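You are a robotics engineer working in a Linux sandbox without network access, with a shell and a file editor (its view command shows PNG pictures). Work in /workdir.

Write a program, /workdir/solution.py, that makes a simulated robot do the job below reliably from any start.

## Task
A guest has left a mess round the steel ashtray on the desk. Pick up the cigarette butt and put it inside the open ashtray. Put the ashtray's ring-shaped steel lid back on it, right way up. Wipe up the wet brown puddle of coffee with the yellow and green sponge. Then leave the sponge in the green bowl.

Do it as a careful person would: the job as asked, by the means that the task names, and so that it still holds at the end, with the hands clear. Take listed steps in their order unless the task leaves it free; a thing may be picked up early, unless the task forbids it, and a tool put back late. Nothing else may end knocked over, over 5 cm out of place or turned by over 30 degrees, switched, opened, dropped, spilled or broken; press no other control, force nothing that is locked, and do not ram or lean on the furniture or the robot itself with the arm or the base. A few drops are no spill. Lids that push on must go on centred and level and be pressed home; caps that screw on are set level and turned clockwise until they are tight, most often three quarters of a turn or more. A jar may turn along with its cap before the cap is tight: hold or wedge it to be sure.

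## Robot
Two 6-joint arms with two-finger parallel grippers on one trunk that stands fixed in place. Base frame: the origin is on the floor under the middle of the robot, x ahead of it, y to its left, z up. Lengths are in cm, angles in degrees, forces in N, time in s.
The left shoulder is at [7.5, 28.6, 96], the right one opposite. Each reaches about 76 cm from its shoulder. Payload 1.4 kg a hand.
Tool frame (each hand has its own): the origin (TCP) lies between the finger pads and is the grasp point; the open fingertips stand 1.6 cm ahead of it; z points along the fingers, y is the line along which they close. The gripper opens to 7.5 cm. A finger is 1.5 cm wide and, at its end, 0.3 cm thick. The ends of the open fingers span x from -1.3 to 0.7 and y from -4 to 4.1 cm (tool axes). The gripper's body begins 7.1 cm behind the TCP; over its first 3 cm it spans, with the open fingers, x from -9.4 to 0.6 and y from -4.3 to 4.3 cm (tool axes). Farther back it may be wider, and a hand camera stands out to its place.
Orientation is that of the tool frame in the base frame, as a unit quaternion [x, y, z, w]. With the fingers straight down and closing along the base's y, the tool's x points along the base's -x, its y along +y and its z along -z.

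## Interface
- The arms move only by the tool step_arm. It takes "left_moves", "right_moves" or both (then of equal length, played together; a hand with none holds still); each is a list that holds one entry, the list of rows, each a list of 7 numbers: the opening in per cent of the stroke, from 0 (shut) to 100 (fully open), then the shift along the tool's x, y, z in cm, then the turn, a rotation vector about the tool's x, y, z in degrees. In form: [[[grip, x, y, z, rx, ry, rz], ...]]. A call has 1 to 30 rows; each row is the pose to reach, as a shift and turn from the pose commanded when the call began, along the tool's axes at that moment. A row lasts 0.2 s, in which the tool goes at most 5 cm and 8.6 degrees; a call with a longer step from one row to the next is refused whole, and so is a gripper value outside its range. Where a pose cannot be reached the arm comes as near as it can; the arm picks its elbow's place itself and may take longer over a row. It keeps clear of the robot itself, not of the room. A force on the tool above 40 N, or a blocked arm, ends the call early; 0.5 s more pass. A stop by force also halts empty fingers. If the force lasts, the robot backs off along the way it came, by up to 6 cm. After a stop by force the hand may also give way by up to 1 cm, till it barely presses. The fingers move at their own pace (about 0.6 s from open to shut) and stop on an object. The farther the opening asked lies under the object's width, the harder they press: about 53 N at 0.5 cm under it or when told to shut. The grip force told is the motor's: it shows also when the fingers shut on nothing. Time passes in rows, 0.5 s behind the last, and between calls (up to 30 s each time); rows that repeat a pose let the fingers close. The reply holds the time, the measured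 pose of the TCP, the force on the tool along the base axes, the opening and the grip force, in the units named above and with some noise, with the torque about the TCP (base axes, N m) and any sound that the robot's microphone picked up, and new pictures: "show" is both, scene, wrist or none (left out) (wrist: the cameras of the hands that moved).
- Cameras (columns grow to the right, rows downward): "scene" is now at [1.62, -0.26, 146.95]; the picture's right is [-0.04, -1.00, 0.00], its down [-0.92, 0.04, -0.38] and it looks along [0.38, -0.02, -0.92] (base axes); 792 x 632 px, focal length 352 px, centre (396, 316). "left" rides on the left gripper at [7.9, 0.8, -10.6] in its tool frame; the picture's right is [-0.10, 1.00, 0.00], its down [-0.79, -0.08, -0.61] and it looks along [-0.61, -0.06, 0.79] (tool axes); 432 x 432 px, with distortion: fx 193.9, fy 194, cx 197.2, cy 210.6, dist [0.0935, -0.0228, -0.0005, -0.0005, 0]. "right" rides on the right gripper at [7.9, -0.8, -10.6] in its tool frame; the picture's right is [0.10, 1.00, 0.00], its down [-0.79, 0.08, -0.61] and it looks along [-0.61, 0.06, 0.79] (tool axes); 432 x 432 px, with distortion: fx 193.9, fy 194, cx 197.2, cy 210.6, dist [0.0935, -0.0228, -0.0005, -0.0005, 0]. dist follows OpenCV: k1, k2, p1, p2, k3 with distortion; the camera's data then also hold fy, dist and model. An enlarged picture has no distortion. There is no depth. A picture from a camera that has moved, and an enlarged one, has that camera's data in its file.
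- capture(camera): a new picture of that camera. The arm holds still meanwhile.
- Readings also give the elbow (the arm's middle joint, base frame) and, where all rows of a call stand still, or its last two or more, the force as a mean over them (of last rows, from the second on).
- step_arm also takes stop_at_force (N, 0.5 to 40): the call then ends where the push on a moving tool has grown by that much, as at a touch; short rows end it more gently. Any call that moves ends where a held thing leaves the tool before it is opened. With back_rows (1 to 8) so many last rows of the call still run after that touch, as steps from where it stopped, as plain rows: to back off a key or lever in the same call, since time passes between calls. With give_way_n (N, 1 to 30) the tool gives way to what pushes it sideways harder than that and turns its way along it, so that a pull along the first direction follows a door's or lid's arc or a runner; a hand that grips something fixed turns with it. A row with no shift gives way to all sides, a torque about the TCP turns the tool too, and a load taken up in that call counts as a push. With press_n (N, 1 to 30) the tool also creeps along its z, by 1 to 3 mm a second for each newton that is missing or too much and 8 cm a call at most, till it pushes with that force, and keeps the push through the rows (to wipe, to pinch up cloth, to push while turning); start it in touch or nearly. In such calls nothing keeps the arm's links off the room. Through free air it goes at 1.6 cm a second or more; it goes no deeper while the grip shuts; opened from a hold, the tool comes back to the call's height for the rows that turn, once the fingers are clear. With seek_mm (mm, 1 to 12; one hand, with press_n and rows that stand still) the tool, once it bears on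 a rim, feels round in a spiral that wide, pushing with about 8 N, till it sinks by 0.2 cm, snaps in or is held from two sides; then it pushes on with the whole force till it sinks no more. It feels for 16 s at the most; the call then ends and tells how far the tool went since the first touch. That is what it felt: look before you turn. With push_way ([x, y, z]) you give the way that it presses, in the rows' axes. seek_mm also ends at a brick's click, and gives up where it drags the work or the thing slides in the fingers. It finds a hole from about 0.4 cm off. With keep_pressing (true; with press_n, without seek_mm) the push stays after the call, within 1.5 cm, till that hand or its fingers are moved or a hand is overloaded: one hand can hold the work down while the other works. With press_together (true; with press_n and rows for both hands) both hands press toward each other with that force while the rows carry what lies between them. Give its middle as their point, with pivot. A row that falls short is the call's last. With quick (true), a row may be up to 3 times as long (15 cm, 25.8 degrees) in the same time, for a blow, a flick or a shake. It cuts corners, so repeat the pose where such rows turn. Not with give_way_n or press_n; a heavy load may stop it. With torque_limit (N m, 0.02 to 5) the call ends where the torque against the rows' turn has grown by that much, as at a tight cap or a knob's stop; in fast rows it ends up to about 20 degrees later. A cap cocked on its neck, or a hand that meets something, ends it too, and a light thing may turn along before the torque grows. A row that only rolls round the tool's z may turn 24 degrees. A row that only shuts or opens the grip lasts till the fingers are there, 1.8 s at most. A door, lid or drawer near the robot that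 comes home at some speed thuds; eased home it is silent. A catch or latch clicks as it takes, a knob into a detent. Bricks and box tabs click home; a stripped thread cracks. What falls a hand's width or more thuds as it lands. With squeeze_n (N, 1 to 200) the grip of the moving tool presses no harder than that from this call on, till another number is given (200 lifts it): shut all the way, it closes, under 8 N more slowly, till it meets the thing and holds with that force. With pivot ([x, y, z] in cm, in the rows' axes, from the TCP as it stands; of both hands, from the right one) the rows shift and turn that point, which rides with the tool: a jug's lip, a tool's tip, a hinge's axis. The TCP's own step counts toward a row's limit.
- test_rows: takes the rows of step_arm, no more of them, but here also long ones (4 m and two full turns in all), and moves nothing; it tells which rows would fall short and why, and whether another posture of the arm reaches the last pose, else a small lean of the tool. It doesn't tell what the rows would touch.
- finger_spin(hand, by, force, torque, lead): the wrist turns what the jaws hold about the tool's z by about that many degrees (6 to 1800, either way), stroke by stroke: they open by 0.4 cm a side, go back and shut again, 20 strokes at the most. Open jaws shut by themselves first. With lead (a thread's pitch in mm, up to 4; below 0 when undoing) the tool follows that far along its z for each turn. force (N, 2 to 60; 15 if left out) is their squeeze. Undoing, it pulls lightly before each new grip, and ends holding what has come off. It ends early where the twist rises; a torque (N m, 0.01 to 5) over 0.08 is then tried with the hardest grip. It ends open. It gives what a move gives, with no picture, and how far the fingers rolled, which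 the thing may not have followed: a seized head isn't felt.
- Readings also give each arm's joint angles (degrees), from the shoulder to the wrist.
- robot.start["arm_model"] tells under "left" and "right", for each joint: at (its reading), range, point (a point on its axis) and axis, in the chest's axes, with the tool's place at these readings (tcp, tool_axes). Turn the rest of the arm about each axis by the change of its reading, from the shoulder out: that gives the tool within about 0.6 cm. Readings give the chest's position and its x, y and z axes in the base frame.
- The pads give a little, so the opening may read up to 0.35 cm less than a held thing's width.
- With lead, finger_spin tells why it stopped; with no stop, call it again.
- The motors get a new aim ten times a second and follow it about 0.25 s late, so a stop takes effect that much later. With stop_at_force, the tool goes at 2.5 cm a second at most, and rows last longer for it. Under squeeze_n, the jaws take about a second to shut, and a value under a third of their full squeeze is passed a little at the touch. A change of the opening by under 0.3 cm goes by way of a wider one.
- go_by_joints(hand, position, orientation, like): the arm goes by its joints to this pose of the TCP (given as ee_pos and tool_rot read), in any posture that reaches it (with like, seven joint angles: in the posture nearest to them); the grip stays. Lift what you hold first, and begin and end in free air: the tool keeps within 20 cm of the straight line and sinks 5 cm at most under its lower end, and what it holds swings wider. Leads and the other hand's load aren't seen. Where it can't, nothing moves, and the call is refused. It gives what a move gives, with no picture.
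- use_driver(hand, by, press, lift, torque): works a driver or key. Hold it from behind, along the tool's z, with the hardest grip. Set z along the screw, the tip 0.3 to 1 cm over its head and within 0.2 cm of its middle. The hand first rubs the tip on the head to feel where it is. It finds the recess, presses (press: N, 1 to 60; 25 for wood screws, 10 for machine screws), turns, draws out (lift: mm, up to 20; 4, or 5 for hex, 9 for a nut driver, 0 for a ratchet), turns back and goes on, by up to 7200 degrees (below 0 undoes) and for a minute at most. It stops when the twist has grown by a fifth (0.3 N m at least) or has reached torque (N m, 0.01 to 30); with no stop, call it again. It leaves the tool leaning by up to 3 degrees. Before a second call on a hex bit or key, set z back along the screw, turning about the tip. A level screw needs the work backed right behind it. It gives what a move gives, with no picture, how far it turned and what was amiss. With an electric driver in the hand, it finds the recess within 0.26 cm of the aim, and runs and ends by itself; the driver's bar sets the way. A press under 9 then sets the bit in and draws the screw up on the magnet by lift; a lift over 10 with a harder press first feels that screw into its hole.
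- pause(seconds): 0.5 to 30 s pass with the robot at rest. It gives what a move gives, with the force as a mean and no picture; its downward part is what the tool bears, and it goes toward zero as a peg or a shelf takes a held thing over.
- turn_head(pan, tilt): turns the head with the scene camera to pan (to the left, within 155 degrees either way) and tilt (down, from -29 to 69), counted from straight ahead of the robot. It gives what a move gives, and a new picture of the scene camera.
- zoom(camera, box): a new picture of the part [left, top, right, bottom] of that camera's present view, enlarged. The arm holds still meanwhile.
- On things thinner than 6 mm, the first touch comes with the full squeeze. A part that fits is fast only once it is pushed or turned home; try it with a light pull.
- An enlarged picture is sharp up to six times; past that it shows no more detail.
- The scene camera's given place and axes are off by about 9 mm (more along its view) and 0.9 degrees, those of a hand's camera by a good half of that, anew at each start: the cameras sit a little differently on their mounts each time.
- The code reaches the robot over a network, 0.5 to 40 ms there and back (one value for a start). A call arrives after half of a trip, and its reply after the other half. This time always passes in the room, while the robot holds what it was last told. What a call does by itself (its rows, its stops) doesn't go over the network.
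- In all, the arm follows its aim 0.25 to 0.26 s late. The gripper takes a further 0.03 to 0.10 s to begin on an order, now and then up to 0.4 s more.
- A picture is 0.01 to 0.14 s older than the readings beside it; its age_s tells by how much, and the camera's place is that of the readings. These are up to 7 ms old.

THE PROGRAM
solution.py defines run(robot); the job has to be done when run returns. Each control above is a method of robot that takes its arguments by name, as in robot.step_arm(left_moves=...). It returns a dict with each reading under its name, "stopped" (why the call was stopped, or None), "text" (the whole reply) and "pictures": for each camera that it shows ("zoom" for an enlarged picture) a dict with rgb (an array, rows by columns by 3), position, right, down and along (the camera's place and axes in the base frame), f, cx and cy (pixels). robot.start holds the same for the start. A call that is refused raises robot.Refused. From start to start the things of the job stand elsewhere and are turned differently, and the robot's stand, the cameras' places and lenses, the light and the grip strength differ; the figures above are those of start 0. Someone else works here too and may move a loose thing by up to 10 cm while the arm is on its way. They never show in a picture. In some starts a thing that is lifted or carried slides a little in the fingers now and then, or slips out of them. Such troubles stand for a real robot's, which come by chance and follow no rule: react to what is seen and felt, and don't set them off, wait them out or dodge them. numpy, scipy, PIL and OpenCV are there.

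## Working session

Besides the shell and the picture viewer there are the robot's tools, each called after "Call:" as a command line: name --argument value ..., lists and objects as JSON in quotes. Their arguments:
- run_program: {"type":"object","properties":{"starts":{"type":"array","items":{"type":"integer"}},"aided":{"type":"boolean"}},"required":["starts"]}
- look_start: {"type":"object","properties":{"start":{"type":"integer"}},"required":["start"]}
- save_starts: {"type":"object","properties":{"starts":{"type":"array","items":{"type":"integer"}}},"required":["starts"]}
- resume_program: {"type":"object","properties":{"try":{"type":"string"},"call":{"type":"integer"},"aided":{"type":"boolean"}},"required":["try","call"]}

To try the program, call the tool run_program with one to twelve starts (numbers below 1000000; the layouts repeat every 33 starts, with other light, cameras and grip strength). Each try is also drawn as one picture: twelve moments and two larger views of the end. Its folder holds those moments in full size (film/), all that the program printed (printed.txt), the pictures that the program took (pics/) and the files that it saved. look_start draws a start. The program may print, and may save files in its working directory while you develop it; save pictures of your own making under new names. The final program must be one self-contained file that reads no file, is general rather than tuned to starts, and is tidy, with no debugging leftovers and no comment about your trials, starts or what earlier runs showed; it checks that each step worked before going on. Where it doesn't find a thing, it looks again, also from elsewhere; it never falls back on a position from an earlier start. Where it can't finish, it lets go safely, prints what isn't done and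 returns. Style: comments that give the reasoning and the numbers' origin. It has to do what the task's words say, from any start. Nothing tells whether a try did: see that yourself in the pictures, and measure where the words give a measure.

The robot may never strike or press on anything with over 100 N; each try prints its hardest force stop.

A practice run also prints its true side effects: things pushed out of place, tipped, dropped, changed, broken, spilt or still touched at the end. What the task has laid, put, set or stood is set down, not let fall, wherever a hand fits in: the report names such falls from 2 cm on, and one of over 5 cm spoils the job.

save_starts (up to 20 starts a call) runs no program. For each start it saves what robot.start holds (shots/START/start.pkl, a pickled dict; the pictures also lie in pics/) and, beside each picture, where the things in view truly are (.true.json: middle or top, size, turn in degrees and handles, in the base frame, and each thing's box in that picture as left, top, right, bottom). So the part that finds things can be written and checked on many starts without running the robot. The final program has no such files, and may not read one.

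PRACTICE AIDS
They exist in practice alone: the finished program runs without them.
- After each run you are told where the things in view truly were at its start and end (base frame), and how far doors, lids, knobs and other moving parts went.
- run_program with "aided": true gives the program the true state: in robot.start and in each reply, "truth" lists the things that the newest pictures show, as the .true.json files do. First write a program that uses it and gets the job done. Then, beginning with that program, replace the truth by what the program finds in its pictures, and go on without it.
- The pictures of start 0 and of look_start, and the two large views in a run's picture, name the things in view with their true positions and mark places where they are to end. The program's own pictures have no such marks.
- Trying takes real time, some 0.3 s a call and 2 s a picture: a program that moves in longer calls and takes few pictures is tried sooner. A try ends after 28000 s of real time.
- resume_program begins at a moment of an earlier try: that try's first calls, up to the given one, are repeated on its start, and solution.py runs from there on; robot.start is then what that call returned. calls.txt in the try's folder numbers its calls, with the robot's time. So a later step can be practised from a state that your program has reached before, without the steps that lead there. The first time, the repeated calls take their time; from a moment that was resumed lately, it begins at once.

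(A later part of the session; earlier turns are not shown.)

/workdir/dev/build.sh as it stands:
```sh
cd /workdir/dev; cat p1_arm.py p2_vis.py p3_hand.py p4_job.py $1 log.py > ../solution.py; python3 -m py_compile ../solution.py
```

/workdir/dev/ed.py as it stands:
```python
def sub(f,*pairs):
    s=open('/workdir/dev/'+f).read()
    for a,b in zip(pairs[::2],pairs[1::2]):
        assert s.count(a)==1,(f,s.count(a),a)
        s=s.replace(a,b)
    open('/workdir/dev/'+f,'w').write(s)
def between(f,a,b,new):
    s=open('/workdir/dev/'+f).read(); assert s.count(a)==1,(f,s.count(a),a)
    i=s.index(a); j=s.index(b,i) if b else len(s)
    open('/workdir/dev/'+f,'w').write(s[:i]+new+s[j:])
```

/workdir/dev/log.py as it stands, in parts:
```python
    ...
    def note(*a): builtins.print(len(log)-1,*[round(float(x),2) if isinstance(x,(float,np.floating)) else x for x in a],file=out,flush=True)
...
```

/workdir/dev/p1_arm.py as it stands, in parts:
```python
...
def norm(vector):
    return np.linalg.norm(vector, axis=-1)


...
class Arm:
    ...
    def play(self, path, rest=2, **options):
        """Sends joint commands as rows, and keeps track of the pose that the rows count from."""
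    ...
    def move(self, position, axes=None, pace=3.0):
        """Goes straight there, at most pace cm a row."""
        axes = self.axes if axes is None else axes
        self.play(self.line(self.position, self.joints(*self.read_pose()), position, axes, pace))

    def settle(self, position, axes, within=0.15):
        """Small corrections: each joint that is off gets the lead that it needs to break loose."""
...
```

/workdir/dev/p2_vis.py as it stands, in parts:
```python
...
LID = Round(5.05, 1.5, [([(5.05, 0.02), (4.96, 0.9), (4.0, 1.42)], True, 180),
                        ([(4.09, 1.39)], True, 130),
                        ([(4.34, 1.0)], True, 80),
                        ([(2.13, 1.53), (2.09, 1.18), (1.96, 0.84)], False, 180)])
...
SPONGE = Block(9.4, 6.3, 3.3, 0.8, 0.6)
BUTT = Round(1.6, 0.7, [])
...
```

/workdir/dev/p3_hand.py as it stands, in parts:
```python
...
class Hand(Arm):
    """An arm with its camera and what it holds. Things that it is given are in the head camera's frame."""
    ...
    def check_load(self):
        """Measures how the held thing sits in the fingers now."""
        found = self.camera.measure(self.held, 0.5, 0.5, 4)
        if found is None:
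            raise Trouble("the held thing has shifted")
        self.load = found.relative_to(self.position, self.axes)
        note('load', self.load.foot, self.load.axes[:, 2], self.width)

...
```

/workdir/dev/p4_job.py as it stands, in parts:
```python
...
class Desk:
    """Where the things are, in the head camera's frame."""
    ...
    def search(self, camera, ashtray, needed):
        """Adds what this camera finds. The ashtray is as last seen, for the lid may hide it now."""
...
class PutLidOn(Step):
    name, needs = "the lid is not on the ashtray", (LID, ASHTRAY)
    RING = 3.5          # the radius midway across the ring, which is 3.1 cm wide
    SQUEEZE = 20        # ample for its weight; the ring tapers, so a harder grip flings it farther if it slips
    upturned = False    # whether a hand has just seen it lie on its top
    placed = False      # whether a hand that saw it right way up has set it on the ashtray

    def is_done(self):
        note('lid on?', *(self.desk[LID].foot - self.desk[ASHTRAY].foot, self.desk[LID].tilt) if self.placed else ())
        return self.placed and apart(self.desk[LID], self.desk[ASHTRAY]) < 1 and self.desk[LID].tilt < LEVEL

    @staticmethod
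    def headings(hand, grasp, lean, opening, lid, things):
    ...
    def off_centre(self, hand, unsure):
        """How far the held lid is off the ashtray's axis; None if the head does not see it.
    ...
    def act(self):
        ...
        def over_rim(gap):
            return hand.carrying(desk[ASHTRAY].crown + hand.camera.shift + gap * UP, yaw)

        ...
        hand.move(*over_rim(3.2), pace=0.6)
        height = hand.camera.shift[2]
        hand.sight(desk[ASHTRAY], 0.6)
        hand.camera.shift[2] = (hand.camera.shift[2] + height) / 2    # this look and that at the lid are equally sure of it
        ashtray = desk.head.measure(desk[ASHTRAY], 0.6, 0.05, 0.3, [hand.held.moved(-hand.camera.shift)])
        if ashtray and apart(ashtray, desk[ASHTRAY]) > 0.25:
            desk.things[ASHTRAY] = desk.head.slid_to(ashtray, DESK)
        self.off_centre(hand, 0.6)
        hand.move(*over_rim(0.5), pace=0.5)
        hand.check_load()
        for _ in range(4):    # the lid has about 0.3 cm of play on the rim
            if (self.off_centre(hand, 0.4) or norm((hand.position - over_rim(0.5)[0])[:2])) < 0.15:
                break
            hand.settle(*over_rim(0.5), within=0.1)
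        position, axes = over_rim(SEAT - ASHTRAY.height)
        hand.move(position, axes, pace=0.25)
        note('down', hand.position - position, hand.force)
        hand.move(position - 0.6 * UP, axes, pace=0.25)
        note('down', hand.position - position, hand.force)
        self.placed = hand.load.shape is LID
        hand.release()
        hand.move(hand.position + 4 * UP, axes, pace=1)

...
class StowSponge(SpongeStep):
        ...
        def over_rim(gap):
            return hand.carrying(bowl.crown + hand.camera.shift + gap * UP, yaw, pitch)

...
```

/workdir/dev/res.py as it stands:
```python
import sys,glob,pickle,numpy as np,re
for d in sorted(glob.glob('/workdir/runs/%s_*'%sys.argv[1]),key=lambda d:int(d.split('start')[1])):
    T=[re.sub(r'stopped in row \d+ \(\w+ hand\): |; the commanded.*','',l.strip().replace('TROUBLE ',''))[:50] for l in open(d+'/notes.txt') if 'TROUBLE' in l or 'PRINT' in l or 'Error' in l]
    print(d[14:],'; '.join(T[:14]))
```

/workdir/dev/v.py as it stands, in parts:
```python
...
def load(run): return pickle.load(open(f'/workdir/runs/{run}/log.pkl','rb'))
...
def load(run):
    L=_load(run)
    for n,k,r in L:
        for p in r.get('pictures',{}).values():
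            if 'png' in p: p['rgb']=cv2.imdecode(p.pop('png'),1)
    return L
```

```bash
cd /workdir/dev; awk '$1>=50 && $1<=133' ../runs/030_start103/notes.txt | grep -vE 'lower|stroke|tip |butt\?|puddle\?|side' | cut -c1-150; python3 - <<'E'
import pickle
L=pickle.load(open('/workdir/runs/030_start81/log.pkl','rb'))
last=None
for i,(n,k,r) in enumerate(L):
    for t in r.get('truth') or []:
        if t['name']=='cigarette butt': last=(i,t['centre'])
print(last)
E
```

```text
53   fit 10 bowl head [57.43 24.51 75.56] n [ 0.1  -0.68] d [-0.37 -0.04  0.56] s 0.85 true [58.2, 24.5, 78.5] 0
54   fit 11 lid head [36.84  8.58 74.74] n [ 0.48 -0.67] d [ 0.04 -0.22 -0.26] s 0.75 true [37.2, 8.3, 75.7] 0
55   fit 12 ashtray head [58.95 -0.17 75.21] n [ 0.11 -0.55] d [-0.25  0.13  0.21] s 0.75 true [59.8, -0.3, 76.7] 0
56   fit 13 sponge head [39.8 34.4 75.1] n [ 0.68 -1.51] d [-0.16 -0.03  0.1 ] s 0.9 true [40.2, 34.1, 76.6] None
57 lid on?
57 cost -1.41
57 plan lid right [0.45 3.5  1.6 ] [ 46.33  40.21 111.52 -13.27   2.88   0.32]
59   fit 14 lid hand [36.55  9.3  75.89] n [-0.34  0.88] d [-0.73  0.59 -0.26] s 0.59 true [37.2, 8.3, 75.7] 0
59 sight [36.5   9.42 75.95] shift [-0.23  0.89  0.95] sag [-1.56  3.13  0.02]
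61   fit 15 lid hand [36.44  9.29 76.02] n [-0.26 -0.26] d [-0.06 -0.13  0.06] s 0.6 true [37.2, 8.3, 75.7] 0
61 sight [36.42  9.27 76.02] shift [-0.31  0.74  1.02] sag [-1.53  3.49  0.02]
69   fit 16 lid hand [36.43  9.1  76.  ] n [ 0.75 -0.33] d [ 0.01 -0.17 -0.02] s 0.48 true [37.2, 8.3, 75.7] 0
69 sight [36.43  9.1  76.  ] shift [-0.28  0.56  1.  ] sag [-1.53  3.49  0.02]
69 lid off [-0.01 -0.21 -0.1 ]
70 take 3.36 [38.66  6.58 77.64] [-0.85 -1.44  2.6 ]
72   fit 17 lid hand [36.57  9.09 77.47] n [ 0.75 -0.34] d [ 0.25  0.19 -0.04] s 0.54 true [37.2, 8.1, 77.1] 0
72 load [0.5  3.28 1.76] [-0.62 -0.01 -0.79] 3.36
72 cost 0.0
75   fit 18 lid hand [59.    0.73 83.22] n [-7.6  -4.39] d [ 0.29  0.24 -0.1 ] s 0.52 true [58.8, 0.2, 82.9] 8
75 load [0.27 3.35 2.07] [-0.48 -0.01 -0.88] 3.26
76   fit 19 lid head [58.72  0.41 81.69] n [-7.35 -4.15] d [-0.56  0.24 -0.54] s 0.56 true [58.8, 0.2, 82.9] 8
76 offset [-1.06  0.5   7.22] was [0.16 0.37 7.22]
78   fit 20 ashtray hand [60.18  0.09 75.13] n [2.69 3.69] d [ 0.31 -0.02 -0.85] s 0.6 true [59.8, -0.3, 76.7] 0
78 sight [60.18  0.09 75.13] shift [1.22 0.51 0.12] sag [-1.53  3.49  0.02]
79   fit 21 ashtray head [59.07 -0.2  74.96] n [ 0.39 -0.16] d [-0.05 -0.   -0.04] s 0.65 true [59.8, -0.3, 76.7] 0
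80   fit 22 lid head [58.45 -0.41 82.11] n [0.11 0.18] d [ 0.3   0.06 -0.15] s 0.56 true [59.0, -0.5, 82.9] 1
80 offset [-0.79 -0.2   7.26] was [-0.97 -0.26  7.26]
82   fit 23 lid hand [60.16  0.36 79.61] n [-0.02 -0.25] d [ 0.05  0.04 -0.04] s 0.56 true [59.5, -0.3, 79.5] 1
82 load [0.24 3.36 2.13] [-0.49 -0.01 -0.87] 3.26
83   fit 24 lid head [59.2  -0.17 78.42] n [ 0.75 -0.9 ] d [ 0.07 -0.08 -0.64] s 0.55 true [59.5, -0.3, 79.5] 1
83 offset [-0.43  0.01  4.06] was [0.01 0.11 4.06]
92   fit 25 lid head [58.93 -0.44 78.74] n [-0.33 -0.57] d [ 0.28 -0.08 -0.15] s 0.56 true [59.6, -0.6, 79.4] 2
92 offset [-0.32 -0.25  3.89] was [-0.47 -0.16  3.89]
101   fit 26 lid head [59.14 -0.44 78.49] n [-0.07 -1.51] d [ 0.33 -0.09 -0.38] s 0.56 true [59.7, -0.6, 79.4] 2
101 offset [-0.29 -0.27  3.87] was [-0.31 -0.15  3.87]
110   fit 27 lid head [59.13 -0.3  78.98] n [-0.82 -1.02] d [ 0.18  0.05 -0.39] s 0.54 true [59.8, -0.4, 79.7] 2
110 offset [-0.33 -0.13  4.37] was [-0.17 -0.15  4.37]
119 down [-0.02 -0.09  1.  ] [-10.44  -5.07   2.56]
120 down [0.25 0.12 1.02] [-5.78 -3.15  4.38]
127   fit 28 bowl head [57.45 24.52 75.53] n [ 0.05 -0.71] d [-0.35 -0.03  0.53] s 0.85 true [58.2, 24.5, 78.5] 0
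128   fit 29 lid head [60.06 -0.18 77.46] n [7.99 2.48] d [-1.94 -0.23  2.46] s 0.64 true [60.2, -0.2, 78.9] 9
129   fit 30 ashtray head [39.44 33.83 76.78] n [-3.37  5.97] d [-0.86 -1.22  1.78] s 0.29 true [59.5, -0.6, 76.7] 0
130   fit 31 ashtray head [39.17 33.83 77.64] n [-5.73  3.16] d [-1.13 -1.22  2.64] s 0.31 true [59.5, -0.6, 76.7] 0
131   fit 32 sponge head [39.8  34.41 75.11] n [ 0.75 -1.6 ] d [-0.16 -0.03  0.11] s 0.9 true [40.2, 34.1, 76.6] None
132   fit 33 lid head [59.73 -0.17 77.86] n [8.43 2.65] d [-0.34  0.01  0.4 ] s 0.66 true [60.2, -0.2, 78.9] 9
132 lid on? [0.45 0.03 3.05] 8.87
132 cost 3.56
132 plan lid left [ 0.45 -3.5   1.6 ] [-27.21  58.43  66.5   16.28   7.25 -15.55]
(201, [51.3, -11.7, 75.8])
```

```bash
cd /workdir/dev; cat > hov.py <<'E'
import sys,glob,re,numpy as np
G=[]
for d in sorted(sum([glob.glob('/workdir/runs/%s_*'%a) for a in sys.argv[1:]],[])):
    try: L=open(d+'/notes.txt').read().splitlines()
    except: continue
    ash=None; hov=[]; out=[]
    for i,l in enumerate(L):
        m=re.search(r'fit \d+ (\w+) (\w+).*true \[(.*?)\] (\S+)',l)
        if m:
            p=np.array(eval('['+m[3]+']'))
            if m[1]=='ashtray' and m[2]=='hand': ash=p; hov=[]
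            if m[1]=='lid' and ash is not None and 78.6<p[2]<81 and np.hypot(*(p-ash)[:2])<2: hov.append((m[2],p-ash,m[4]))
        if ' down ' in l and hov:
            hs=[h for h in hov if h[0]=='head']
            nxt=next((x for x in L[i:] if 'lid on? [' in x),'')
            ok=nxt.endswith(' 0.0')
            g=[round(h[1][2]-1.6-.85,1) for h in hov]
            G.append((g[0],min(g),len(hs),ok))
            if not ok or min(g)<0.2 or len(hs)>2: print(d[14:],'gaps',g,'tilts',[h[2] for h in hov],'last',np.round(hov[-1][1][:2],1),ok)
            hov=[]
G=np.array(G,float); print(len(G),'first gap',G[:,0].mean().round(2),G[:,0].std().round(2),np.percentile(G[:,0],[0,5,50,95,100]),'min',np.percentile(G[:,1],[0,5,25,50]),'looks',np.bincount(G[:,2].astype(int)),'ok',G[:,3].mean())
E
python3 hov.py 019 020 021 022 023 024 025 027 029 030
```

```text
020_start36 gaps [np.float64(1.5), np.float64(-0.1), np.float64(-0.1), np.float64(-0.2), np.float64(-0.4), np.float64(-0.4)] tilts ['1', '0', '0', '4', '10', '10'] last [-1.3 -0.5] False
020_start36 gaps [np.float64(-0.1), np.float64(-0.1), np.float64(0.0), np.float64(0.0)] tilts ['2', '2', '2', '2'] last [-1.6 -0.4] False
020_start36 gaps [np.float64(0.0), np.float64(0.0), np.float64(-0.1), np.float64(-0.1), np.float64(-0.1)] tilts ['1', '1', '2', '1', '1'] last [-1.9 -0.5] False
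020_start40 gaps [np.float64(-0.2), np.float64(-0.2), np.float64(-0.1)] tilts ['1', '1', '0'] last [ 0.3 -0.1] False
020_start41 gaps [np.float64(0.1), np.float64(0.1)] tilts ['1', '1'] last [ 0.1 -0.2] True
021_start42 gaps [np.float64(0.5), np.float64(0.5), np.float64(0.6), np.float64(0.5)] tilts ['0', '0', '1', '0'] last [-0.1 -0.1] True
021_start50 gaps [np.float64(1.0), np.float64(1.0), np.float64(1.0)] tilts ['177', '177', '175'] last [0.1 0.1] False
021_start50 gaps [np.float64(0.9), np.float64(0.9)] tilts ['177', '177'] last [0.2 0. ] False
021_start50 gaps [np.float64(0.6), np.float64(0.6), np.float64(1.1)] tilts ['174', '174', '174'] last [-0.2  0. ] False
021_start50 gaps [np.float64(0.5), np.float64(0.5)] tilts ['176', '176'] last [ 0.2 -0.5] False
021_start50 gaps [np.float64(0.4), np.float64(0.4), np.float64(0.6)] tilts ['174', '174', '174'] last [ 0.8 -0.6] False
021_start50 gaps [np.float64(0.8), np.float64(0.8), np.float64(0.8)] tilts ['176', '176', '174'] last [1.  0.1] False
021_start50 gaps [np.float64(0.5), np.float64(0.5), np.float64(0.5)] tilts ['178', '178', '176'] last [1.  0.1] False
021_start52 gaps [np.float64(0.1), np.float64(0.1), np.float64(0.3)] tilts ['1', '1', '0'] last [ 0.1 -0.2] True
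023_start69 gaps [np.float64(0.5), np.float64(0.5), np.float64(0.5), np.float64(0.8), np.float64(0.5)] tilts ['1', '1', '0', '0', '0'] last [-0.3  0. ] True
024_start69 gaps [np.float64(0.9), np.float64(0.9), np.float64(0.3), np.float64(0.8), np.float64(0.4)] tilts ['0', '0', '0', '0', '0'] last [-0.2  0.1] True
027_start70 gaps [np.float64(0.4), np.float64(0.4), np.float64(0.1)] tilts ['1', '1', '1'] last [0.  0.2] True
029_start73 gaps [np.float64(0.3), np.float64(0.1), np.float64(0.5)] tilts ['3', '2', '2'] last [ 0.  -0.2] True
029_start74 gaps [np.float64(0.1), np.float64(0.0)] tilts ['4', '4'] last [ 0.1 -0.2] False
029_start77 gaps [np.float64(0.0), np.float64(0.0), np.float64(0.1)] tilts ['0', '0', '0'] last [0. 0.] True
029_start79 gaps [np.float64(0.5), np.float64(0.5), np.float64(0.4), np.float64(0.6)] tilts ['1', '1', '1', '1'] last [-0.1 -0.1] True
030_start101 gaps [np.float64(-0.1), np.float64(-0.1), np.float64(-0.2)] tilts ['1', '1', '1'] last [ 0.  -0.2] True
030_start103 gaps [np.float64(0.3), np.float64(0.3), np.float64(0.3), np.float64(0.3), np.float64(0.5)] tilts ['1', '1', '2', '2', '2'] last [ 0.  -0.1] False
030_start81 gaps [np.float64(0.1), np.float64(0.1)] tilts ['1', '1'] last [-0.2 -0.1] True
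030_start82 gaps [np.float64(0.1), np.float64(0.1)] tilts ['1', '1'] last [-0.2  0. ] True
030_start99 gaps [np.float64(0.3), np.float64(0.3), np.float64(0.5), np.float64(0.3)] tilts ['1', '1', '0', '1'] last [-0.1 -0.1] True
64 first gap 0.45 0.28 [-0.2    0.     0.5    0.885  1.5  ] min [-0.4 -0.1  0.3  0.4] looks [ 0 32 23  4  4  1] ok 0.796875
```

```bash
cd /workdir/dev; cat x_lid.py; cat x_flip.py | head -30; python3 - <<'E'
from ed import sub
sub('p4_job.py','''        hand.move(*over_rim(0.5), pace=0.5)
        hand.check_load()
        for _ in range(4):    # the lid has about 0.3 cm of play on the rim
            if (self.off_centre(hand, 0.4) or norm((hand.position - over_rim(0.5)[0])[:2])) < 0.15:
                break
            hand.settle(*over_rim(0.5), within=0.1)
''','''        hand.move(*over_rim(self.HOVER), pace=0.5)
        hand.check_load()
        for _ in range(4):    # the lid has about 0.3 cm of play on the rim
            if (self.off_centre(hand, 0.4) or norm((hand.position - over_rim(0)[0])[:2])) < 0.15:
                break
            hand.settle(*over_rim(self.HOVER), within=0.1)
''','''    upturned = False    #''','''    HOVER = 0.8         # the gap over the rim while centring: thrice the error of its measured height
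    upturned = False    #''')
E
sh build.sh
```

```text
def run(robot):
    import pickle
    now = robot.start
    s = pickle.load(open('/workdir/runs/012_start4/log.pkl','rb'))[0][2]
    for p in s['pictures'].values(): p['rgb']=cv2.imdecode(p.pop('png'),1)
    robot.start = s
    desk = Desk(robot)
    desk.head.advance = -0.06
    desk.things[ASHTRAY] = Thing(ASHTRAY, [62.0, 0, 75])
    for h in desk.hands:
        h.parked = True; h.reading = robot.pause(seconds=0.5); h.command = h.read_pose()
        h.reading = robot.go_by_joints(hand=h.name, position=(h.position+[0,0,1]).tolist(), orientation=h.reading[h.name+'_tool_rot']); h.command=(h.command[0]+[0,0,1],h.command[1])
    print(achieve(PutLidOn(desk), robot))


class Flip(PutLidOn):
    def turn_over(self, giver):
        """Holds an upturned lid up on edge, so that the other hand can pinch the ring's far side from the top."""
        self.desk.survey([PUDDLE])    # the lid must not be set down in it
        things, (taker,) = self.desk.without(LID), set(self.desk.hands) - {giver}
        taker.calibrate(things)
        # Headings of 30 degrees in the lid's plane keep both wrists within their ranges.
        on_edge, (offset, axes) = turn([-90 * giver.side, 0, 0]), giver.carrying(np.zeros(3), 30 * giver.side)
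        giver.travel([45, 0, DESK + 18] + on_edge @ offset, on_edge @ axes, things)
        giver.check_load()
        lid = Thing(UPTURNED, giver.held.crown - giver.camera.shift + taker.camera.shift, on_edge.T)
        grasp = TIPS + [0, self.RING * np.sign(giver.load.foot[1]), 0]

        def before(gap):
            axes = levelling(lid.axes[:, 2]).T @ tool_axes(30 * taker.side, 20)
            return lid.foot + gap * lid.axes[:, 2] - axes @ grasp, axes

        try:
            taker.opening = taker.gape = 5.2
            taker.travel(*before(14), things)
            taker.move(*before(8), pace=1.5)
            for gap, unsure in ((4, 2), (2.2, 0.8), (-0.5, 0.4), (-0.5, 0.4)):
                lid = taker.camera.measure(lid, unsure, unsure, 1 + 3 * unsure)
                if not (lid and lid.shape is UPTURNED):
                    raise Trouble("the other hand does not see the lid's top")
                note('handover', (before(gap)[0] - taker.position) @ lid.axes)
                taker.move(*before(gap), pace=0.6)
                taker.settle(*before(gap), within=0.25)
```

Call:
run_program --starts '[105,106,107,108,109,110,111,112,113,114,115,116]' --aided true

```text
start 105: the program ran to its end; ended at 332 s after 229 calls; force stops 0; side effects: none; picture: runs/031_start105/film.png
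truly, at the start (base frame, cm): cigarette butt middle [42.1, -31.1, 75.4], turned -57.0 degrees; corner ashtray middle [52.1, -19.7, 76.7], turned -25.0 degrees; corner ashtray lid middle [35.2, -5.5, 75.7], turned -54.0 degrees; sponge middle [35.9, 8.7, 76.6]; slop bowl middle [43.2, 30.9, 78.5], turned 161.0 degrees; yellow flask middle [3.7, -55.7, 82.8], turned 180.0 degrees; middle desk drawer middle [48.0, 3.5, 63.8], slid to 0.0 (shut 0.0, open 29.0)
truly, at the end (base frame, cm): cigarette butt middle [53.0, -19.9, 75.8], turned 9.0 degrees; corner ashtray middle [52.1, -19.7, 76.7], turned -25.0 degrees; corner ashtray lid middle [52.2, -19.7, 78.3], turned -76.0 degrees; sponge middle [43.2, 30.9, 80.4]; slop bowl middle [43.2, 30.9, 78.5], turned 161.0 degrees; yellow flask middle [3.7, -55.7, 82.8], turned 180.0 degrees; crumpled tissue middle [1.4, -63.4, 73.9], its own corners [[-0.3, -59.6, 76.3], [3.9, -59.4, 73.8], [4.9, -65.7, 75.7], [1.1, -66.8, 77.2]], 55% lying open; right desk drawer middle [48.4, -36.2, 64.1], slid to 0.0 (shut 0.0, open 29.0)
truly, parts that move: middle desk drawer slides from 0 (shut) to 290 (open) mm: 0 at the start, 0 to 0 on the way, 0 at the end; right desk drawer slides from 0 (shut) to 290 (open) mm: 0 at the start, 0 to 0 on the way, 0 at the end; socket switch turns from -7 (shut) to 7 (open) degrees: -7 at the start, -7 to -7 on the way, -7 at the end; left desk drawer slides from 0 (shut) to 290 (open) mm: 0 at the start, 0 to 0 on the way, 0 at the end; kettle switch turns from 0 (shut) to 14 (open) degrees: 0 at the start, 0 to 0 on the way, 0 at the end

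start 106: the program ran to its end; ended at 293 s after 205 calls; force stops 0; side effects: none; picture: runs/031_start106/film.png
truly, at the start (base frame, cm): cigarette butt middle [36.6, -20.9, 75.4], turned 44.0 degrees; corner ashtray middle [57.9, -12.2, 76.7], turned -115.0 degrees; corner ashtray lid middle [41.5, -1.7, 75.7], turned 101.0 degrees; sponge middle [39.5, 29.0, 76.6]; slop bowl middle [67.5, 31.5, 78.9], turned -106.0 degrees; middle desk drawer middle [53.0, 8.5, 63.8], slid to 0.0 (shut 0.0, open 29.0)
truly, at the end (base frame, cm): cigarette butt middle [58.7, -12.2, 75.8], turned 12.0 degrees; corner ashtray middle [57.9, -12.3, 76.7], turned -115.0 degrees; corner ashtray lid middle [58.0, -12.3, 78.3], turned 82.0 degrees; sponge middle [67.5, 31.5, 81.3]; slop bowl middle [67.6, 31.5, 78.9], turned -106.0 degrees; yellow flask middle [8.7, -50.7, 82.8], turned 180.0 degrees
truly, parts that move: middle desk drawer slides from 0 (shut) to 290 (open) mm: 0 at the start, 0 to 0 on the way, 0 at the end; right desk drawer slides from 0 (shut) to 290 (open) mm: 0 at the start, 0 to 0 on the way, 0 at the end; socket switch turns from -7 (shut) to 7 (open) degrees: -7 at the start, -7 to -7 on the way, -7 at the end; left desk drawer slides from 0 (shut) to 290 (open) mm: 0 at the start, 0 to 0 on the way, 0 at the end; surface cleaner bottle trigger turns from 0 (shut) to 20 (open) degrees: -0 at the start, -0 to -0 on the way, -0 at the end; kettle switch turns from 0 (shut) to 14 (open) degrees: 0 at the start, 0 to 0 on the way, 0 at the end

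start 107: the program ran to its end; ended at 312 s after 214 calls; force stops 0; side effects: none; picture: runs/031_start107/film.png
truly, at the start (base frame, cm): cigarette butt middle [46.8, -26.3, 75.4], turned 38.0 degrees; corner ashtray middle [57.6, -17.1, 76.7], turned 93.0 degrees; corner ashtray lid middle [40.9, -10.0, 75.7], turned 173.0 degrees; sponge middle [39.9, 16.8, 76.6]; slop bowl middle [57.5, 24.0, 78.5], turned -123.0 degrees; yellow flask middle [8.7, -60.7, 82.8], turned 180.0 degrees; crumpled tissue middle [6.4, -68.4, 73.9], its own corners [[4.7, -64.6, 76.3], [8.9, -64.4, 73.8], [9.9, -70.7, 75.7], [6.1, -71.8, 77.2]], 55% lying open
truly, at the end (base frame, cm): cigarette butt middle [58.3, -16.8, 75.8], turned 13.0 degrees; corner ashtray middle [57.7, -17.2, 76.7], turned 92.0 degrees; corner ashtray lid middle [57.9, -17.2, 78.3], turned 158.0 degrees; sponge middle [57.5, 24.1, 80.4]; slop bowl middle [57.5, 24.0, 78.5], turned -122.0 degrees; yellow flask middle [8.7, -60.7, 82.8], turned 180.0 degrees
truly, parts that move: right desk drawer slides from 0 (shut) to 290 (open) mm: 0 at the start, 0 to 0 on the way, 0 at the end; middle desk drawer slides from 0 (shut) to 290 (open) mm: 0 at the start, 0 to 0 on the way, 0 at the end; left desk drawer slides from 0 (shut) to 290 (open) mm: 0 at the start, 0 to 0 on the way, 0 at the end; kettle switch turns from 0 (shut) to 14 (open) degrees: 0 at the start, 0 to 0 on the way, 0 at the end

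start 108: the program ran to its end; ended at 280 s after 198 calls; force stops 0; side effects: none; picture: runs/031_start108/film.png
truly, at the start (base frame, cm): cigarette butt middle [40.6, -28.0, 75.4], turned -125.0 degrees; corner ashtray middle [62.8, -12.3, 76.7], turned 91.0 degrees; corner ashtray lid middle [44.2, 4.9, 75.7], turned -32.0 degrees; sponge middle [41.8, 26.8, 76.6]; slop bowl middle [67.7, 28.3, 78.7], turned 100.0 degrees; flask cap middle [13.7, -55.7, 92.6], turned 180.0 degrees; yellow flask middle [13.7, -55.7, 82.8], turned 180.0 degrees; lid middle [7.6, -65.9, 84.0], turned -130.0 degrees; crumpled tissue middle [11.4, -63.4, 73.9], its own corners [[9.7, -59.6, 76.3], [13.9, -59.4, 73.8], [14.9, -65.7, 75.7], [11.1, -66.8, 77.2]], 55% lying open; talc bottle middle [7.6, -65.9, 78.3], turned -130.0 degrees; black case lid middle [6.2, -70.9, 80.8], turned to -0.0 degrees (shut 0.0, open 120.0); black flip-top case middle [6.2, -70.9, 75.7], turned 180.0 degrees
truly, at the end (base frame, cm): cigarette butt middle [62.9, -12.5, 75.8], turned -162.0 degrees; corner ashtray middle [63.1, -12.3, 76.7], turned 91.0 degrees; corner ashtray lid middle [63.2, -12.2, 78.3], turned -54.0 degrees; sponge middle [67.6, 28.4, 81.0]; slop bowl middle [67.7, 28.3, 78.7], turned 100.0 degrees; flask cap middle [13.7, -55.7, 92.6], turned 180.0 degrees; yellow flask middle [13.7, -55.7, 82.8], turned 180.0 degrees; talc bottle middle [7.6, -65.9, 78.3], turned -130.0 degrees
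truly, parts that move: black case lid turns from 0 (shut) to 120 (open) degrees: -0 at the start, -0 to -0 on the way, -0 at the end; right desk drawer slides from 0 (shut) to 290 (open) mm: 0 at the start, 0 to 0 on the way, 0 at the end; middle desk drawer slides from 0 (shut) to 290 (open) mm: 0 at the start, 0 to 0 on the way, 0 at the end; left desk drawer slides from 0 (shut) to 290 (open) mm: 0 at the start, 0 to 0 on the way, 0 at the end; surface cleaner bottle trigger turns from 0 (shut) to 20 (open) degrees: -0 at the start, -0 to -0 on the way, -0 at the end; kettle switch turns from 0 (shut) to 14 (open) degrees: 0 at the start, 0 to 0 on the way, 0 at the end

start 109: the program ran to its end; ended at 272 s after 193 calls; force stops 0; side effects: none; picture: runs/031_start109/film.png
truly, at the start (base frame, cm): cigarette butt middle [53.4, -20.6, 75.4], turned -20.0 degrees; corner ashtray middle [55.3, -11.7, 76.7], turned -32.0 degrees; corner ashtray lid middle [33.5, 1.1, 75.7], turned 101.0 degrees; sponge middle [49.9, 17.4, 76.6]; slop bowl middle [65.9, 21.8, 78.7], turned -114.0 degrees; flask cap middle [3.7, -55.7, 92.6], turned -180.0 degrees; yellow flask middle [3.7, -55.7, 82.8], turned -180.0 degrees; crumpled tissue middle [1.4, -63.4, 73.9], its own corners [[-0.3, -59.6, 76.3], [3.9, -59.4, 73.8], [4.9, -65.7, 75.7], [1.1, -66.8, 77.2]], 55% lying open; talc bottle middle [-2.4, -65.9, 78.3], turned -130.0 degrees; middle desk drawer middle [48.0, 3.5, 63.8], slid to 0.0 (shut 0.0, open 29.0); right desk drawer middle [48.4, -36.2, 64.1], slid to 0.0 (shut 0.0, open 29.0)
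truly, at the end (base frame, cm): cigarette butt middle [55.6, -11.2, 75.8], turned 20.0 degrees; corner ashtray middle [55.2, -11.7, 76.7], turned -32.0 degrees; corner ashtray lid middle [55.3, -11.6, 78.3], turned 74.0 degrees; sponge middle [65.9, 21.7, 81.0]; slop bowl middle [65.9, 21.8, 78.7], turned -114.0 degrees; yellow flask middle [3.7, -55.7, 82.8], turned -180.0 degrees; crumpled tissue middle [1.4, -63.4, 73.9], its own corners [[-0.3, -59.6, 76.3], [3.9, -59.4, 73.8], [4.9, -65.7, 75.7], [1.1, -66.8, 77.2]], 55% lying open; right desk drawer middle [48.4, -36.2, 64.1], slid to 0.0 (shut 0.0, open 29.0); talc bottle middle [-2.4, -65.9, 78.3], turned -130.0 degrees
truly, parts that move: middle desk drawer slides from 0 (shut) to 290 (open) mm: 0 at the start, 0 to 0 on the way, 0 at the end; right desk drawer slides from 0 (shut) to 290 (open) mm: 0 at the start, 0 to 0 on the way, 0 at the end; socket switch turns from -7 (shut) to 7 (open) degrees: -7 at the start, -7 to -7 on the way, -7 at the end; left desk drawer slides from 0 (shut) to 290 (open) mm: 0 at the start, 0 to 0 on the way, 0 at the end; kettle switch turns from 0 (shut) to 14 (open) degrees: 0 at the start, 0 to 0 on the way, 0 at the end; surface cleaner bottle trigger turns from 0 (shut) to 20 (open) degrees: -0 at the start, -0 to -0 on the way, -0 at the end

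start 110: the program ran to its end; ended at 312 s after 215 calls; force stops 0; side effects: none; picture: runs/031_start110/film.png
truly, at the start (base frame, cm): cigarette butt middle [40.8, -18.2, 75.4], turned -110.0 degrees; corner ashtray middle [52.9, -11.6, 76.7], turned -120.0 degrees; corner ashtray lid middle [39.6, 11.2, 75.7], turned -117.0 degrees; sponge middle [42.1, 32.7, 76.6]; slop bowl middle [67.3, 28.5, 78.7], turned 158.0 degrees
truly, at the end (base frame, cm): cigarette butt middle [52.1, -11.5, 75.8], turned -163.0 degrees; corner ashtray middle [53.0, -11.6, 76.7], turned -120.0 degrees; corner ashtray lid middle [53.1, -11.6, 78.3], turned -134.0 degrees; sponge middle [67.2, 28.4, 81.1]; slop bowl middle [67.3, 28.5, 78.7], turned 158.0 degrees; yellow flask middle [8.7, -50.7, 82.8], turned 180.0 degrees
truly, parts that move: right desk drawer slides from 0 (shut) to 290 (open) mm: 0 at the start, 0 to 0 on the way, 0 at the end; socket switch turns from -7 (shut) to 7 (open) degrees: -7 at the start, -7 to -7 on the way, -7 at the end; middle desk drawer slides from 0 (shut) to 290 (open) mm: 0 at the start, 0 to 0 on the way, 0 at the end; left desk drawer slides from 0 (shut) to 290 (open) mm: 0 at the start, 0 to 0 on the way, 0 at the end; surface cleaner bottle trigger turns from 0 (shut) to 20 (open) degrees: -0 at the start, -0 to -0 on the way, -0 at the end

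start 111: the program ran to its end; ended at 270 s after 186 calls; force stops 0; side effects: none; picture: runs/031_start111/film.png
truly, at the start (base frame, cm): cigarette butt middle [39.3, -37.2, 75.4], turned 6.0 degrees; corner ashtray middle [59.3, -16.1, 76.7], turned 110.0 degrees; corner ashtray lid middle [40.4, -7.1, 75.7], turned 44.0 degrees; sponge middle [37.4, 19.7, 76.6]; slop bowl middle [55.4, 25.3, 78.5], turned -41.0 degrees
truly, at the end (base frame, cm): cigarette butt middle [59.8, -16.2, 75.8], turned 11.0 degrees; corner ashtray middle [59.2, -16.2, 76.7], turned 110.0 degrees; corner ashtray lid middle [59.4, -16.2, 78.3], turned 25.0 degrees; sponge middle [55.4, 25.4, 80.6]; slop bowl middle [55.4, 25.3, 78.5], turned -40.0 degrees; yellow flask middle [8.7, -60.7, 82.8], turned 180.0 degrees
truly, parts that move: right desk drawer slides from 0 (shut) to 290 (open) mm: 0 at the start, 0 to 0 on the way, 0 at the end; middle desk drawer slides from 0 (shut) to 290 (open) mm: 0 at the start, 0 to 0 on the way, 0 at the end; left desk drawer slides from 0 (shut) to 290 (open) mm: 0 at the start, 0 to 0 on the way, 0 at the end; kettle switch turns from 0 (shut) to 14 (open) degrees: 0 at the start, 0 to 0 on the way, 0 at the end

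start 112: the program ran to its end; ended at 275 s after 187 calls; force stops 0; side effects: none; picture: runs/031_start112/film.png
truly, at the start (base frame, cm): cigarette butt middle [48.7, -24.6, 75.4], turned 30.0 degrees; corner ashtray middle [60.3, -5.8, 76.7], turned 138.0 degrees; corner ashtray lid middle [34.7, -1.6, 75.7], turned -165.0 degrees; sponge middle [41.6, 27.1, 76.6]; slop bowl middle [57.4, 31.2, 78.7], turned 169.0 degrees; middle desk drawer middle [48.0, 3.5, 63.8], slid to 0.0 (shut 0.0, open 29.0)
truly, at the end (base frame, cm): cigarette butt middle [60.9, -5.0, 75.8], turned 24.0 degrees; corner ashtray middle [60.3, -5.8, 76.7], turned 138.0 degrees; corner ashtray lid middle [60.2, -5.7, 78.3], turned 176.0 degrees; sponge middle [57.2, 31.2, 80.7]; slop bowl middle [57.4, 31.2, 78.7], turned 169.0 degrees; yellow flask middle [3.7, -55.7, 82.8], turned 180.0 degrees; right desk drawer middle [48.4, -36.2, 64.1], slid to 0.0 (shut 0.0, open 29.0); talc bottle middle [-2.4, -65.9, 78.3], turned -130.0 degrees
truly, parts that move: middle desk drawer slides from 0 (shut) to 290 (open) mm: 0 at the start, 0 to 0 on the way, 0 at the end; right desk drawer slides from 0 (shut) to 290 (open) mm: 0 at the start, 0 to 0 on the way, 0 at the end; socket switch turns from -7 (shut) to 7 (open) degrees: -7 at the start, -7 to -7 on the way, -7 at the end; left desk drawer slides from 0 (shut) to 290 (open) mm: 0 at the start, 0 to 0 on the way, 0 at the end; kettle switch turns from 0 (shut) to 14 (open) degrees: 0 at the start, 0 to 0 on the way, 0 at the end; surface cleaner bottle trigger turns from 0 (shut) to 20 (open) degrees: -0 at the start, -0 to -0 on the way, -0 at the end

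start 113: the program ran to its end; ended at 290 s after 203 calls; force stops 0; side effects: none; picture: runs/031_start113/film.png
truly, at the start (base frame, cm): cigarette butt middle [44.9, -19.0, 75.4], turned -91.0 degrees; corner ashtray middle [57.5, -11.0, 76.7], turned 99.0 degrees; corner ashtray lid middle [41.3, -6.0, 75.7], turned 167.0 degrees; sponge middle [39.6, 18.6, 76.6]; slop bowl middle [60.9, 23.6, 78.7], turned 9.0 degrees; middle desk drawer middle [48.0, 3.5, 63.8], slid to 0.0 (shut 0.0, open 29.0)
truly, at the end (base frame, cm): cigarette butt middle [57.0, -11.0, 75.8], turned -165.0 degrees; corner ashtray middle [57.7, -11.0, 76.7], turned 99.0 degrees; corner ashtray lid middle [57.8, -10.9, 78.3], turned 162.0 degrees; sponge middle [61.0, 23.4, 80.6]; slop bowl middle [61.0, 23.6, 78.7], turned 9.0 degrees; yellow flask middle [3.7, -55.7, 82.8], turned 180.0 degrees; crumpled tissue middle [1.4, -63.4, 73.9], its own corners [[-0.3, -59.6, 76.3], [3.9, -59.4, 73.8], [4.9, -65.7, 75.7], [1.1, -66.8, 77.2]], 55% lying open; right desk drawer middle [48.4, -36.2, 64.1], slid to 0.0 (shut 0.0, open 29.0); talc bottle middle [-2.4, -65.9, 78.3], turned -130.0 degrees
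truly, parts that move: middle desk drawer slides from 0 (shut) to 290 (open) mm: 0 at the start, 0 to 0 on the way, 0 at the end; right desk drawer slides from 0 (shut) to 290 (open) mm: 0 at the start, 0 to 0 on the way, 0 at the end; socket switch turns from -7 (shut) to 7 (open) degrees: -7 at the start, -7 to -7 on the way, -7 at the end; left desk drawer slides from 0 (shut) to 290 (open) mm: 0 at the start, 0 to 0 on the way, 0 at the end; kettle switch turns from 0 (shut) to 14 (open) degrees: 0 at the start, 0 to 0 on the way, 0 at the end; surface cleaner bottle trigger turns from 0 (shut) to 20 (open) degrees: -0 at the start, -0 to -0 on the way, -0 at the end

start 114: the program ran to its end; ended at 272 s after 189 calls; force stops 0; side effects: none; picture: runs/031_start114/film.png
truly, at the start (base frame, cm): cigarette butt middle [32.7, -37.1, 75.4], turned 178.0 degrees; corner ashtray middle [52.0, -11.8, 76.7], turned 2.0 degrees; corner ashtray lid middle [35.5, 1.1, 75.7], turned 12.0 degrees; sponge middle [36.0, 12.5, 76.6]; slop bowl middle [59.9, 16.9, 78.7], turned 165.0 degrees; middle desk drawer middle [48.0, -1.5, 63.8], slid to 0.0 (shut 0.0, open 29.0)
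truly, at the end (base frame, cm): corner ashtray middle [52.0, -11.8, 76.7], turned 3.0 degrees; corner ashtray lid middle [52.1, -11.7, 78.3], turned -15.0 degrees; sponge middle [60.0, 16.9, 80.5]; slop bowl middle [60.0, 16.9, 78.7], turned 165.0 degrees; yellow flask middle [3.7, -60.7, 82.8], turned 180.0 degrees; right desk drawer middle [48.4, -41.2, 64.1], slid to 0.0 (shut 0.0, open 29.0)
truly, parts that move: middle desk drawer slides from 0 (shut) to 290 (open) mm: 0 at the start, 0 to 0 on the way, 0 at the end; right desk drawer slides from 0 (shut) to 290 (open) mm: 0 at the start, 0 to 0 on the way, 0 at the end; left desk drawer slides from 0 (shut) to 290 (open) mm: 0 at the start, 0 to 0 on the way, 0 at the end; kettle switch turns from 0 (shut) to 14 (open) degrees: 0 at the start, 0 to 0 on the way, 0 at the end; surface cleaner bottle trigger turns from 0 (shut) to 20 (open) degrees: -0 at the start, -0 to -0 on the way, -0 at the end

start 115: the program ran to its end; ended at 263 s after 184 calls; force stops 0; side effects: none; picture: runs/031_start115/film.png
truly, at the start (base frame, cm): cigarette butt middle [39.2, -24.8, 75.4], turned 88.0 degrees; corner ashtray middle [53.8, -15.1, 76.7], turned -60.0 degrees; corner ashtray lid middle [38.8, -7.7, 75.7], turned -53.0 degrees; sponge middle [43.8, 29.4, 76.6]; slop bowl middle [63.4, 18.5, 78.5], turned 168.0 degrees; flask cap middle [8.7, -55.7, 92.6], turned 180.0 degrees; yellow flask middle [8.7, -55.7, 82.8], turned 180.0 degrees; crumpled tissue middle [6.4, -63.4, 73.9], its own corners [[4.7, -59.6, 76.3], [8.9, -59.4, 73.8], [9.9, -65.7, 75.7], [6.1, -66.8, 77.2]], 55% lying open; talc bottle middle [2.6, -65.9, 78.3], turned -130.0 degrees; black case lid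 middle [1.2, -70.9, 80.8], turned to -0.0 degrees (shut 0.0, open 120.0); black flip-top case middle [1.2, -70.9, 75.7], turned 180.0 degrees
truly, at the end (base frame, cm): cigarette butt middle [54.1, -14.3, 75.8], turned 19.0 degrees; corner ashtray middle [53.8, -15.1, 76.7], turned -60.0 degrees; corner ashtray lid middle [53.8, -15.0, 78.3], turned -71.0 degrees; sponge middle [63.4, 18.5, 80.5]; slop bowl middle [63.4, 18.5, 78.5], turned 169.0 degrees; yellow flask middle [8.7, -55.7, 82.8], turned 180.0 degrees; black case lid middle [1.2, -70.9, 80.8], turned to -0.0 degrees (shut 0.0, open 120.0)
truly, parts that move: black case lid turns from 0 (shut) to 120 (open) degrees: -0 at the start, -0 to -0 on the way, -0 at the end; right desk drawer slides from 0 (shut) to 290 (open) mm: 0 at the start, 0 to 0 on the way, 0 at the end; middle desk drawer slides from 0 (shut) to 290 (open) mm: 0 at the start, 0 to 0 on the way, 0 at the end; left desk drawer slides from 0 (shut) to 290 (open) mm: 0 at the start, 0 to 0 on the way, 0 at the end; surface cleaner bottle trigger turns from 0 (shut) to 20 (open) degrees: -0 at the start, -0 to -0 on the way, -0 at the end

start 116: the program ran to its end; ended at 265 s after 181 calls; force stops 0; side effects: none; picture: runs/031_start116/film.png
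truly, at the start (base frame, cm): cigarette butt middle [43.4, -27.7, 75.4], turned 43.0 degrees; corner ashtray middle [49.3, -17.9, 76.7], turned 88.0 degrees; corner ashtray lid middle [37.7, 1.6, 75.7], turned -87.0 degrees; sponge middle [40.1, 22.9, 76.6]; slop bowl middle [68.0, 20.7, 78.9], turned 89.0 degrees
truly, at the end (base frame, cm): cigarette butt middle [50.3, -18.0, 75.8], turned 13.0 degrees; corner ashtray middle [49.5, -17.9, 76.7], turned 87.0 degrees; corner ashtray lid middle [49.4, -18.1, 78.3], turned -115.0 degrees; sponge middle [67.9, 20.5, 81.3]; slop bowl middle [68.0, 20.6, 78.9], turned 89.0 degrees; yellow flask middle [8.7, -60.7, 82.8], turned 180.0 degrees
truly, parts that move: right desk drawer slides from 0 (shut) to 290 (open) mm: 0 at the start, 0 to 0 on the way, 0 at the end; middle desk drawer slides from 0 (shut) to 290 (open) mm: 0 at the start, 0 to 0 on the way, 0 at the end; left desk drawer slides from 0 (shut) to 290 (open) mm: 0 at the start, 0 to 0 on the way, 0 at the end; kettle switch turns from 0 (shut) to 14 (open) degrees: 0 at the start, 0 to 0 on the way, 0 at the end; surface cleaner bottle trigger turns from 0 (shut) to 20 (open) degrees: -0 at the start, -0 to -0 on the way, -0 at the end
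```

```bash
cd /workdir/dev; python3 res.py 031; sed -i 's/g=\[round(h\[1\]\[2\]-1.6-.85,1)/g=[round(float(h[1][2])-1.6-.85,1)/' hov.py; python3 hov.py 031; for d in ../runs/031_*; do echo -n "$(grep -c ' lanes' $d/notes.txt)/$(grep -c 'plan lid' $d/notes.txt) "; done; echo; grep -h ' down' ../runs/031_*/notes.txt | awk 'NR%2==0'; cat moves.py
```

```text
031_start105 59 a thing seems to have been moved; 82 the held thing left the tool
031_start106 23 a thing seems to have been moved
031_start107 71 the held thing left the tool
031_start108 
031_start109 
031_start110 75 the held thing left the tool
031_start111 
031_start112 
031_start113 61 a thing seems to have been moved
031_start114 
031_start115 
031_start116 
031_start106 gaps [0.6, 0.6, 0.8, 0.8] tilts ['1', '1', '0', '0'] last [ 0.2 -0.1] True
12 first gap 0.71 0.17 [0.3   0.41  0.8   0.845 0.9  ] min [0.3  0.41 0.6  0.7 ] looks [0 4 7 1] ok 1.0
2/3 2/1 2/2 2/1 2/1 2/2 2/1 2/1 2/2 2/1 2/1 2/1 
122 down [0.11 0.08 0.05] [-3.14 -0.41  3.62]
105 down [ 0.07 -0.1  -0.06] [1.56 0.62 2.96]
111 down [ 0.27 -0.09 -0.06] [-6.65 -1.24  2.19]
94 down [ 0.15  0.08 -0.08] [-8.48 -2.34  1.87]
90 down [ 0.08 -0.   -0.13] [-2.04 -0.93  2.75]
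118 down [0.08 0.16 0.11] [-4.11 -1.3   4.23]
84 down [ 0.09 -0.01  0.03] [-6.97 -1.34  2.61]
89 down [ 0.16  0.07 -0.01] [-0.41 -0.66  1.82]
101 down [0.14 0.05 0.09] [-3.01 -0.95  3.11]
84 down [0.07 0.23 0.05] [-0.61 -0.15  3.22]
84 down [ 0.25  0.04 -0.08] [1.32 0.59 2.99]
85 down [ 0.04 -0.05  0.  ] [-0.37  0.23  3.94]
import sys,pickle,numpy as np
np.set_printoptions(precision=1,suppress=True)
def moves(run,names=('corner ashtray','slop bowl'),least=.25,a=0,b=9999):
    L=pickle.load(open(f'/workdir/runs/{run}/log.pkl','rb')); T={}; ee=None
    for i,(n,k,r) in enumerate(L):
        if 'left_ee_pos' in r: ee=(np.array(r['left_ee_pos']),np.array(r['right_ee_pos']))
        for t in r.get('truth') or []:
            if t['name'] in names:
                o=T.get(t['name']); c=np.array(t['centre'])
                if o and np.linalg.norm(c-o[1])>least and a<=i<=b: print(f'  {run} {o[0]}->{i}',t['name'].split()[-1],o[1],c,t.get('tilt'),*ee)
                T[t['name']]=(i,c)
if __name__=='__main__':
    if len(sys.argv)>2 and sys.argv[2].isdigit(): moves(sys.argv[1],('corner ashtray','slop bowl','sponge','corner ashtray lid','cigarette butt'),.25,int(sys.argv[2]),int(sys.argv[3]))
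    else:
        for r in sys.argv[1:]: moves(r)
```

```bash
cd /workdir/dev; python3 - <<'E'
import glob,re,collections
C=collections.Counter(); N=collections.Counter(); ex={}
for d in sorted(glob.glob('/workdir/runs/0[1-3]*')):
    try: L=open(d+'/notes.txt').read().splitlines()
    except: continue
    ph=None
    for l in L:
        m=re.match(r'\d+ plan (\w+)',l)
        if m: ph=m[1]; N[ph]+=1
        if 'TROUBLE' in l:
            t=re.sub(r'^\d+ TROUBLE |stopped in row \d+ \(\w+ hand\): |; the commanded.*','',l)[:45]
            C[ph,t]+=1; ex.setdefault((ph,t),[]).append(d[14:].replace('start',''))
print(N)
for k,v in sorted(C.items(),key=str): print(k,v,sorted(set(ex[k]))[-4:])
E
grep -c 'turn_head' ../runs/0[23]*/calls.txt | sort -t: -k2 -n | tail -5
```

```text
Counter({'lid': 275, 'sponge': 131, 'butt': 101})
('butt', 'a thing is no longer where it was seen') 8 ['012_11', '012_9', '014_9']
('butt', 'a thing seems to have been moved') 17 ['027_70', '029_73', '029_74', '031_106']
('lid', "the fingers did not get round the lid's ring") 16 ['014_11', '016_11', '024_66', '030_101']
('lid', "the other hand does not see the lid's top") 5 ['024_66', '026_70']
('lid', 'a thing is no longer where it was seen') 15 ['011_5', '012_7', '018_17', '023_67']
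('lid', 'a thing seems to have been moved') 45 ['030_81', '030_99', '031_105', '031_113']
('lid', 'a thing was not found') 2 ['023_67']
('lid', 'out of reach') 8 ['023_71']
('lid', 'the fingers did not get hold') 1 ['018_11']
('lid', 'the held thing left the tool') 53 ['030_99', '031_105', '031_107', '031_110']
('lid', 'the held thing slipped out') 2 ['023_70', '024_66']
('lid', 'the lid is upside down') 6 ['026_70', '026_71', '026_72', '026_75']
('sponge', 'a thing is no longer where it was seen') 4 ['011_3', '012_11']
('sponge', 'a thing seems to have been moved') 7 ['020_39', '021_36', '026_69', '030_102']
('sponge', 'no pose of the hand will do') 14 ['026_70']
('sponge', 'the left camera does not see its fingertips') 20 ['014_13']
(None, 'a thing is no longer where it was seen') 1 ['015_11']
(None, 'a thing seems to have been moved') 1 ['015_3']
(None, 'the held thing left the tool') 4 ['015_11', '015_3']
../runs/023_start71/calls.txt:20
../runs/021_start50/calls.txt:21
../runs/026_start70/calls.txt:29
../runs/023_start70/calls.txt:31
../runs/023_start67/calls.txt:34
```

```bash
cd /workdir/dev; cat > x_fault.py <<'E'


_find, _travel, _wth = Desk.find, Hand.travel, ways_to_hold
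_state = dict(blind=True, butt=1, relay=1, sponge=[1, 5], n=0)
def _f(camera, wide, shape, taken):
    if shape is BUTT and _state['blind']:
        if isinstance(camera, HeadCamera): return None
        r = _find(camera, wide, shape, taken)
        note('FAULT hand search', camera.name, r and r.foot)
        if r: _state['blind'] = False
        return r
    return _find(camera, wide, shape, taken)
Desk.find = staticmethod(_f)
def _t(self, position, axes, things, pace=2.5):
    drop = False
    if self.load and self.load.shape is BUTT and _state['butt']:
        _state['butt'] = 0; drop = True
    if self.load and self.load.shape is SPONGE:
        _state['n'] += 1; drop = _state['n'] in _state['sponge']
    if drop:
        _travel(self, self.position + 0.45 * (position - self.position), axes, things, pace)
        note('FAULT drop', self.position)
        self.robot.step_arm(**{self.name + '_moves': [[[100 if self.load.shape is SPONGE else 30, 0, 0, 0, 0, 0, 0]] * 5]})
        self.play([], rest=8)
    _travel(self, position, axes, things, pace)
Hand.travel = _t
def ways_to_hold(hand, feet, things, pitches=(0,)):
    if hand.load.shape is LID and _state['relay']:
        _state['relay'] = 0; note('FAULT relay')
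        return iter(())
    return _wth(hand, feet, things, pitches)
E
sh build.sh x_fault.py
```

```text
(no output)
```

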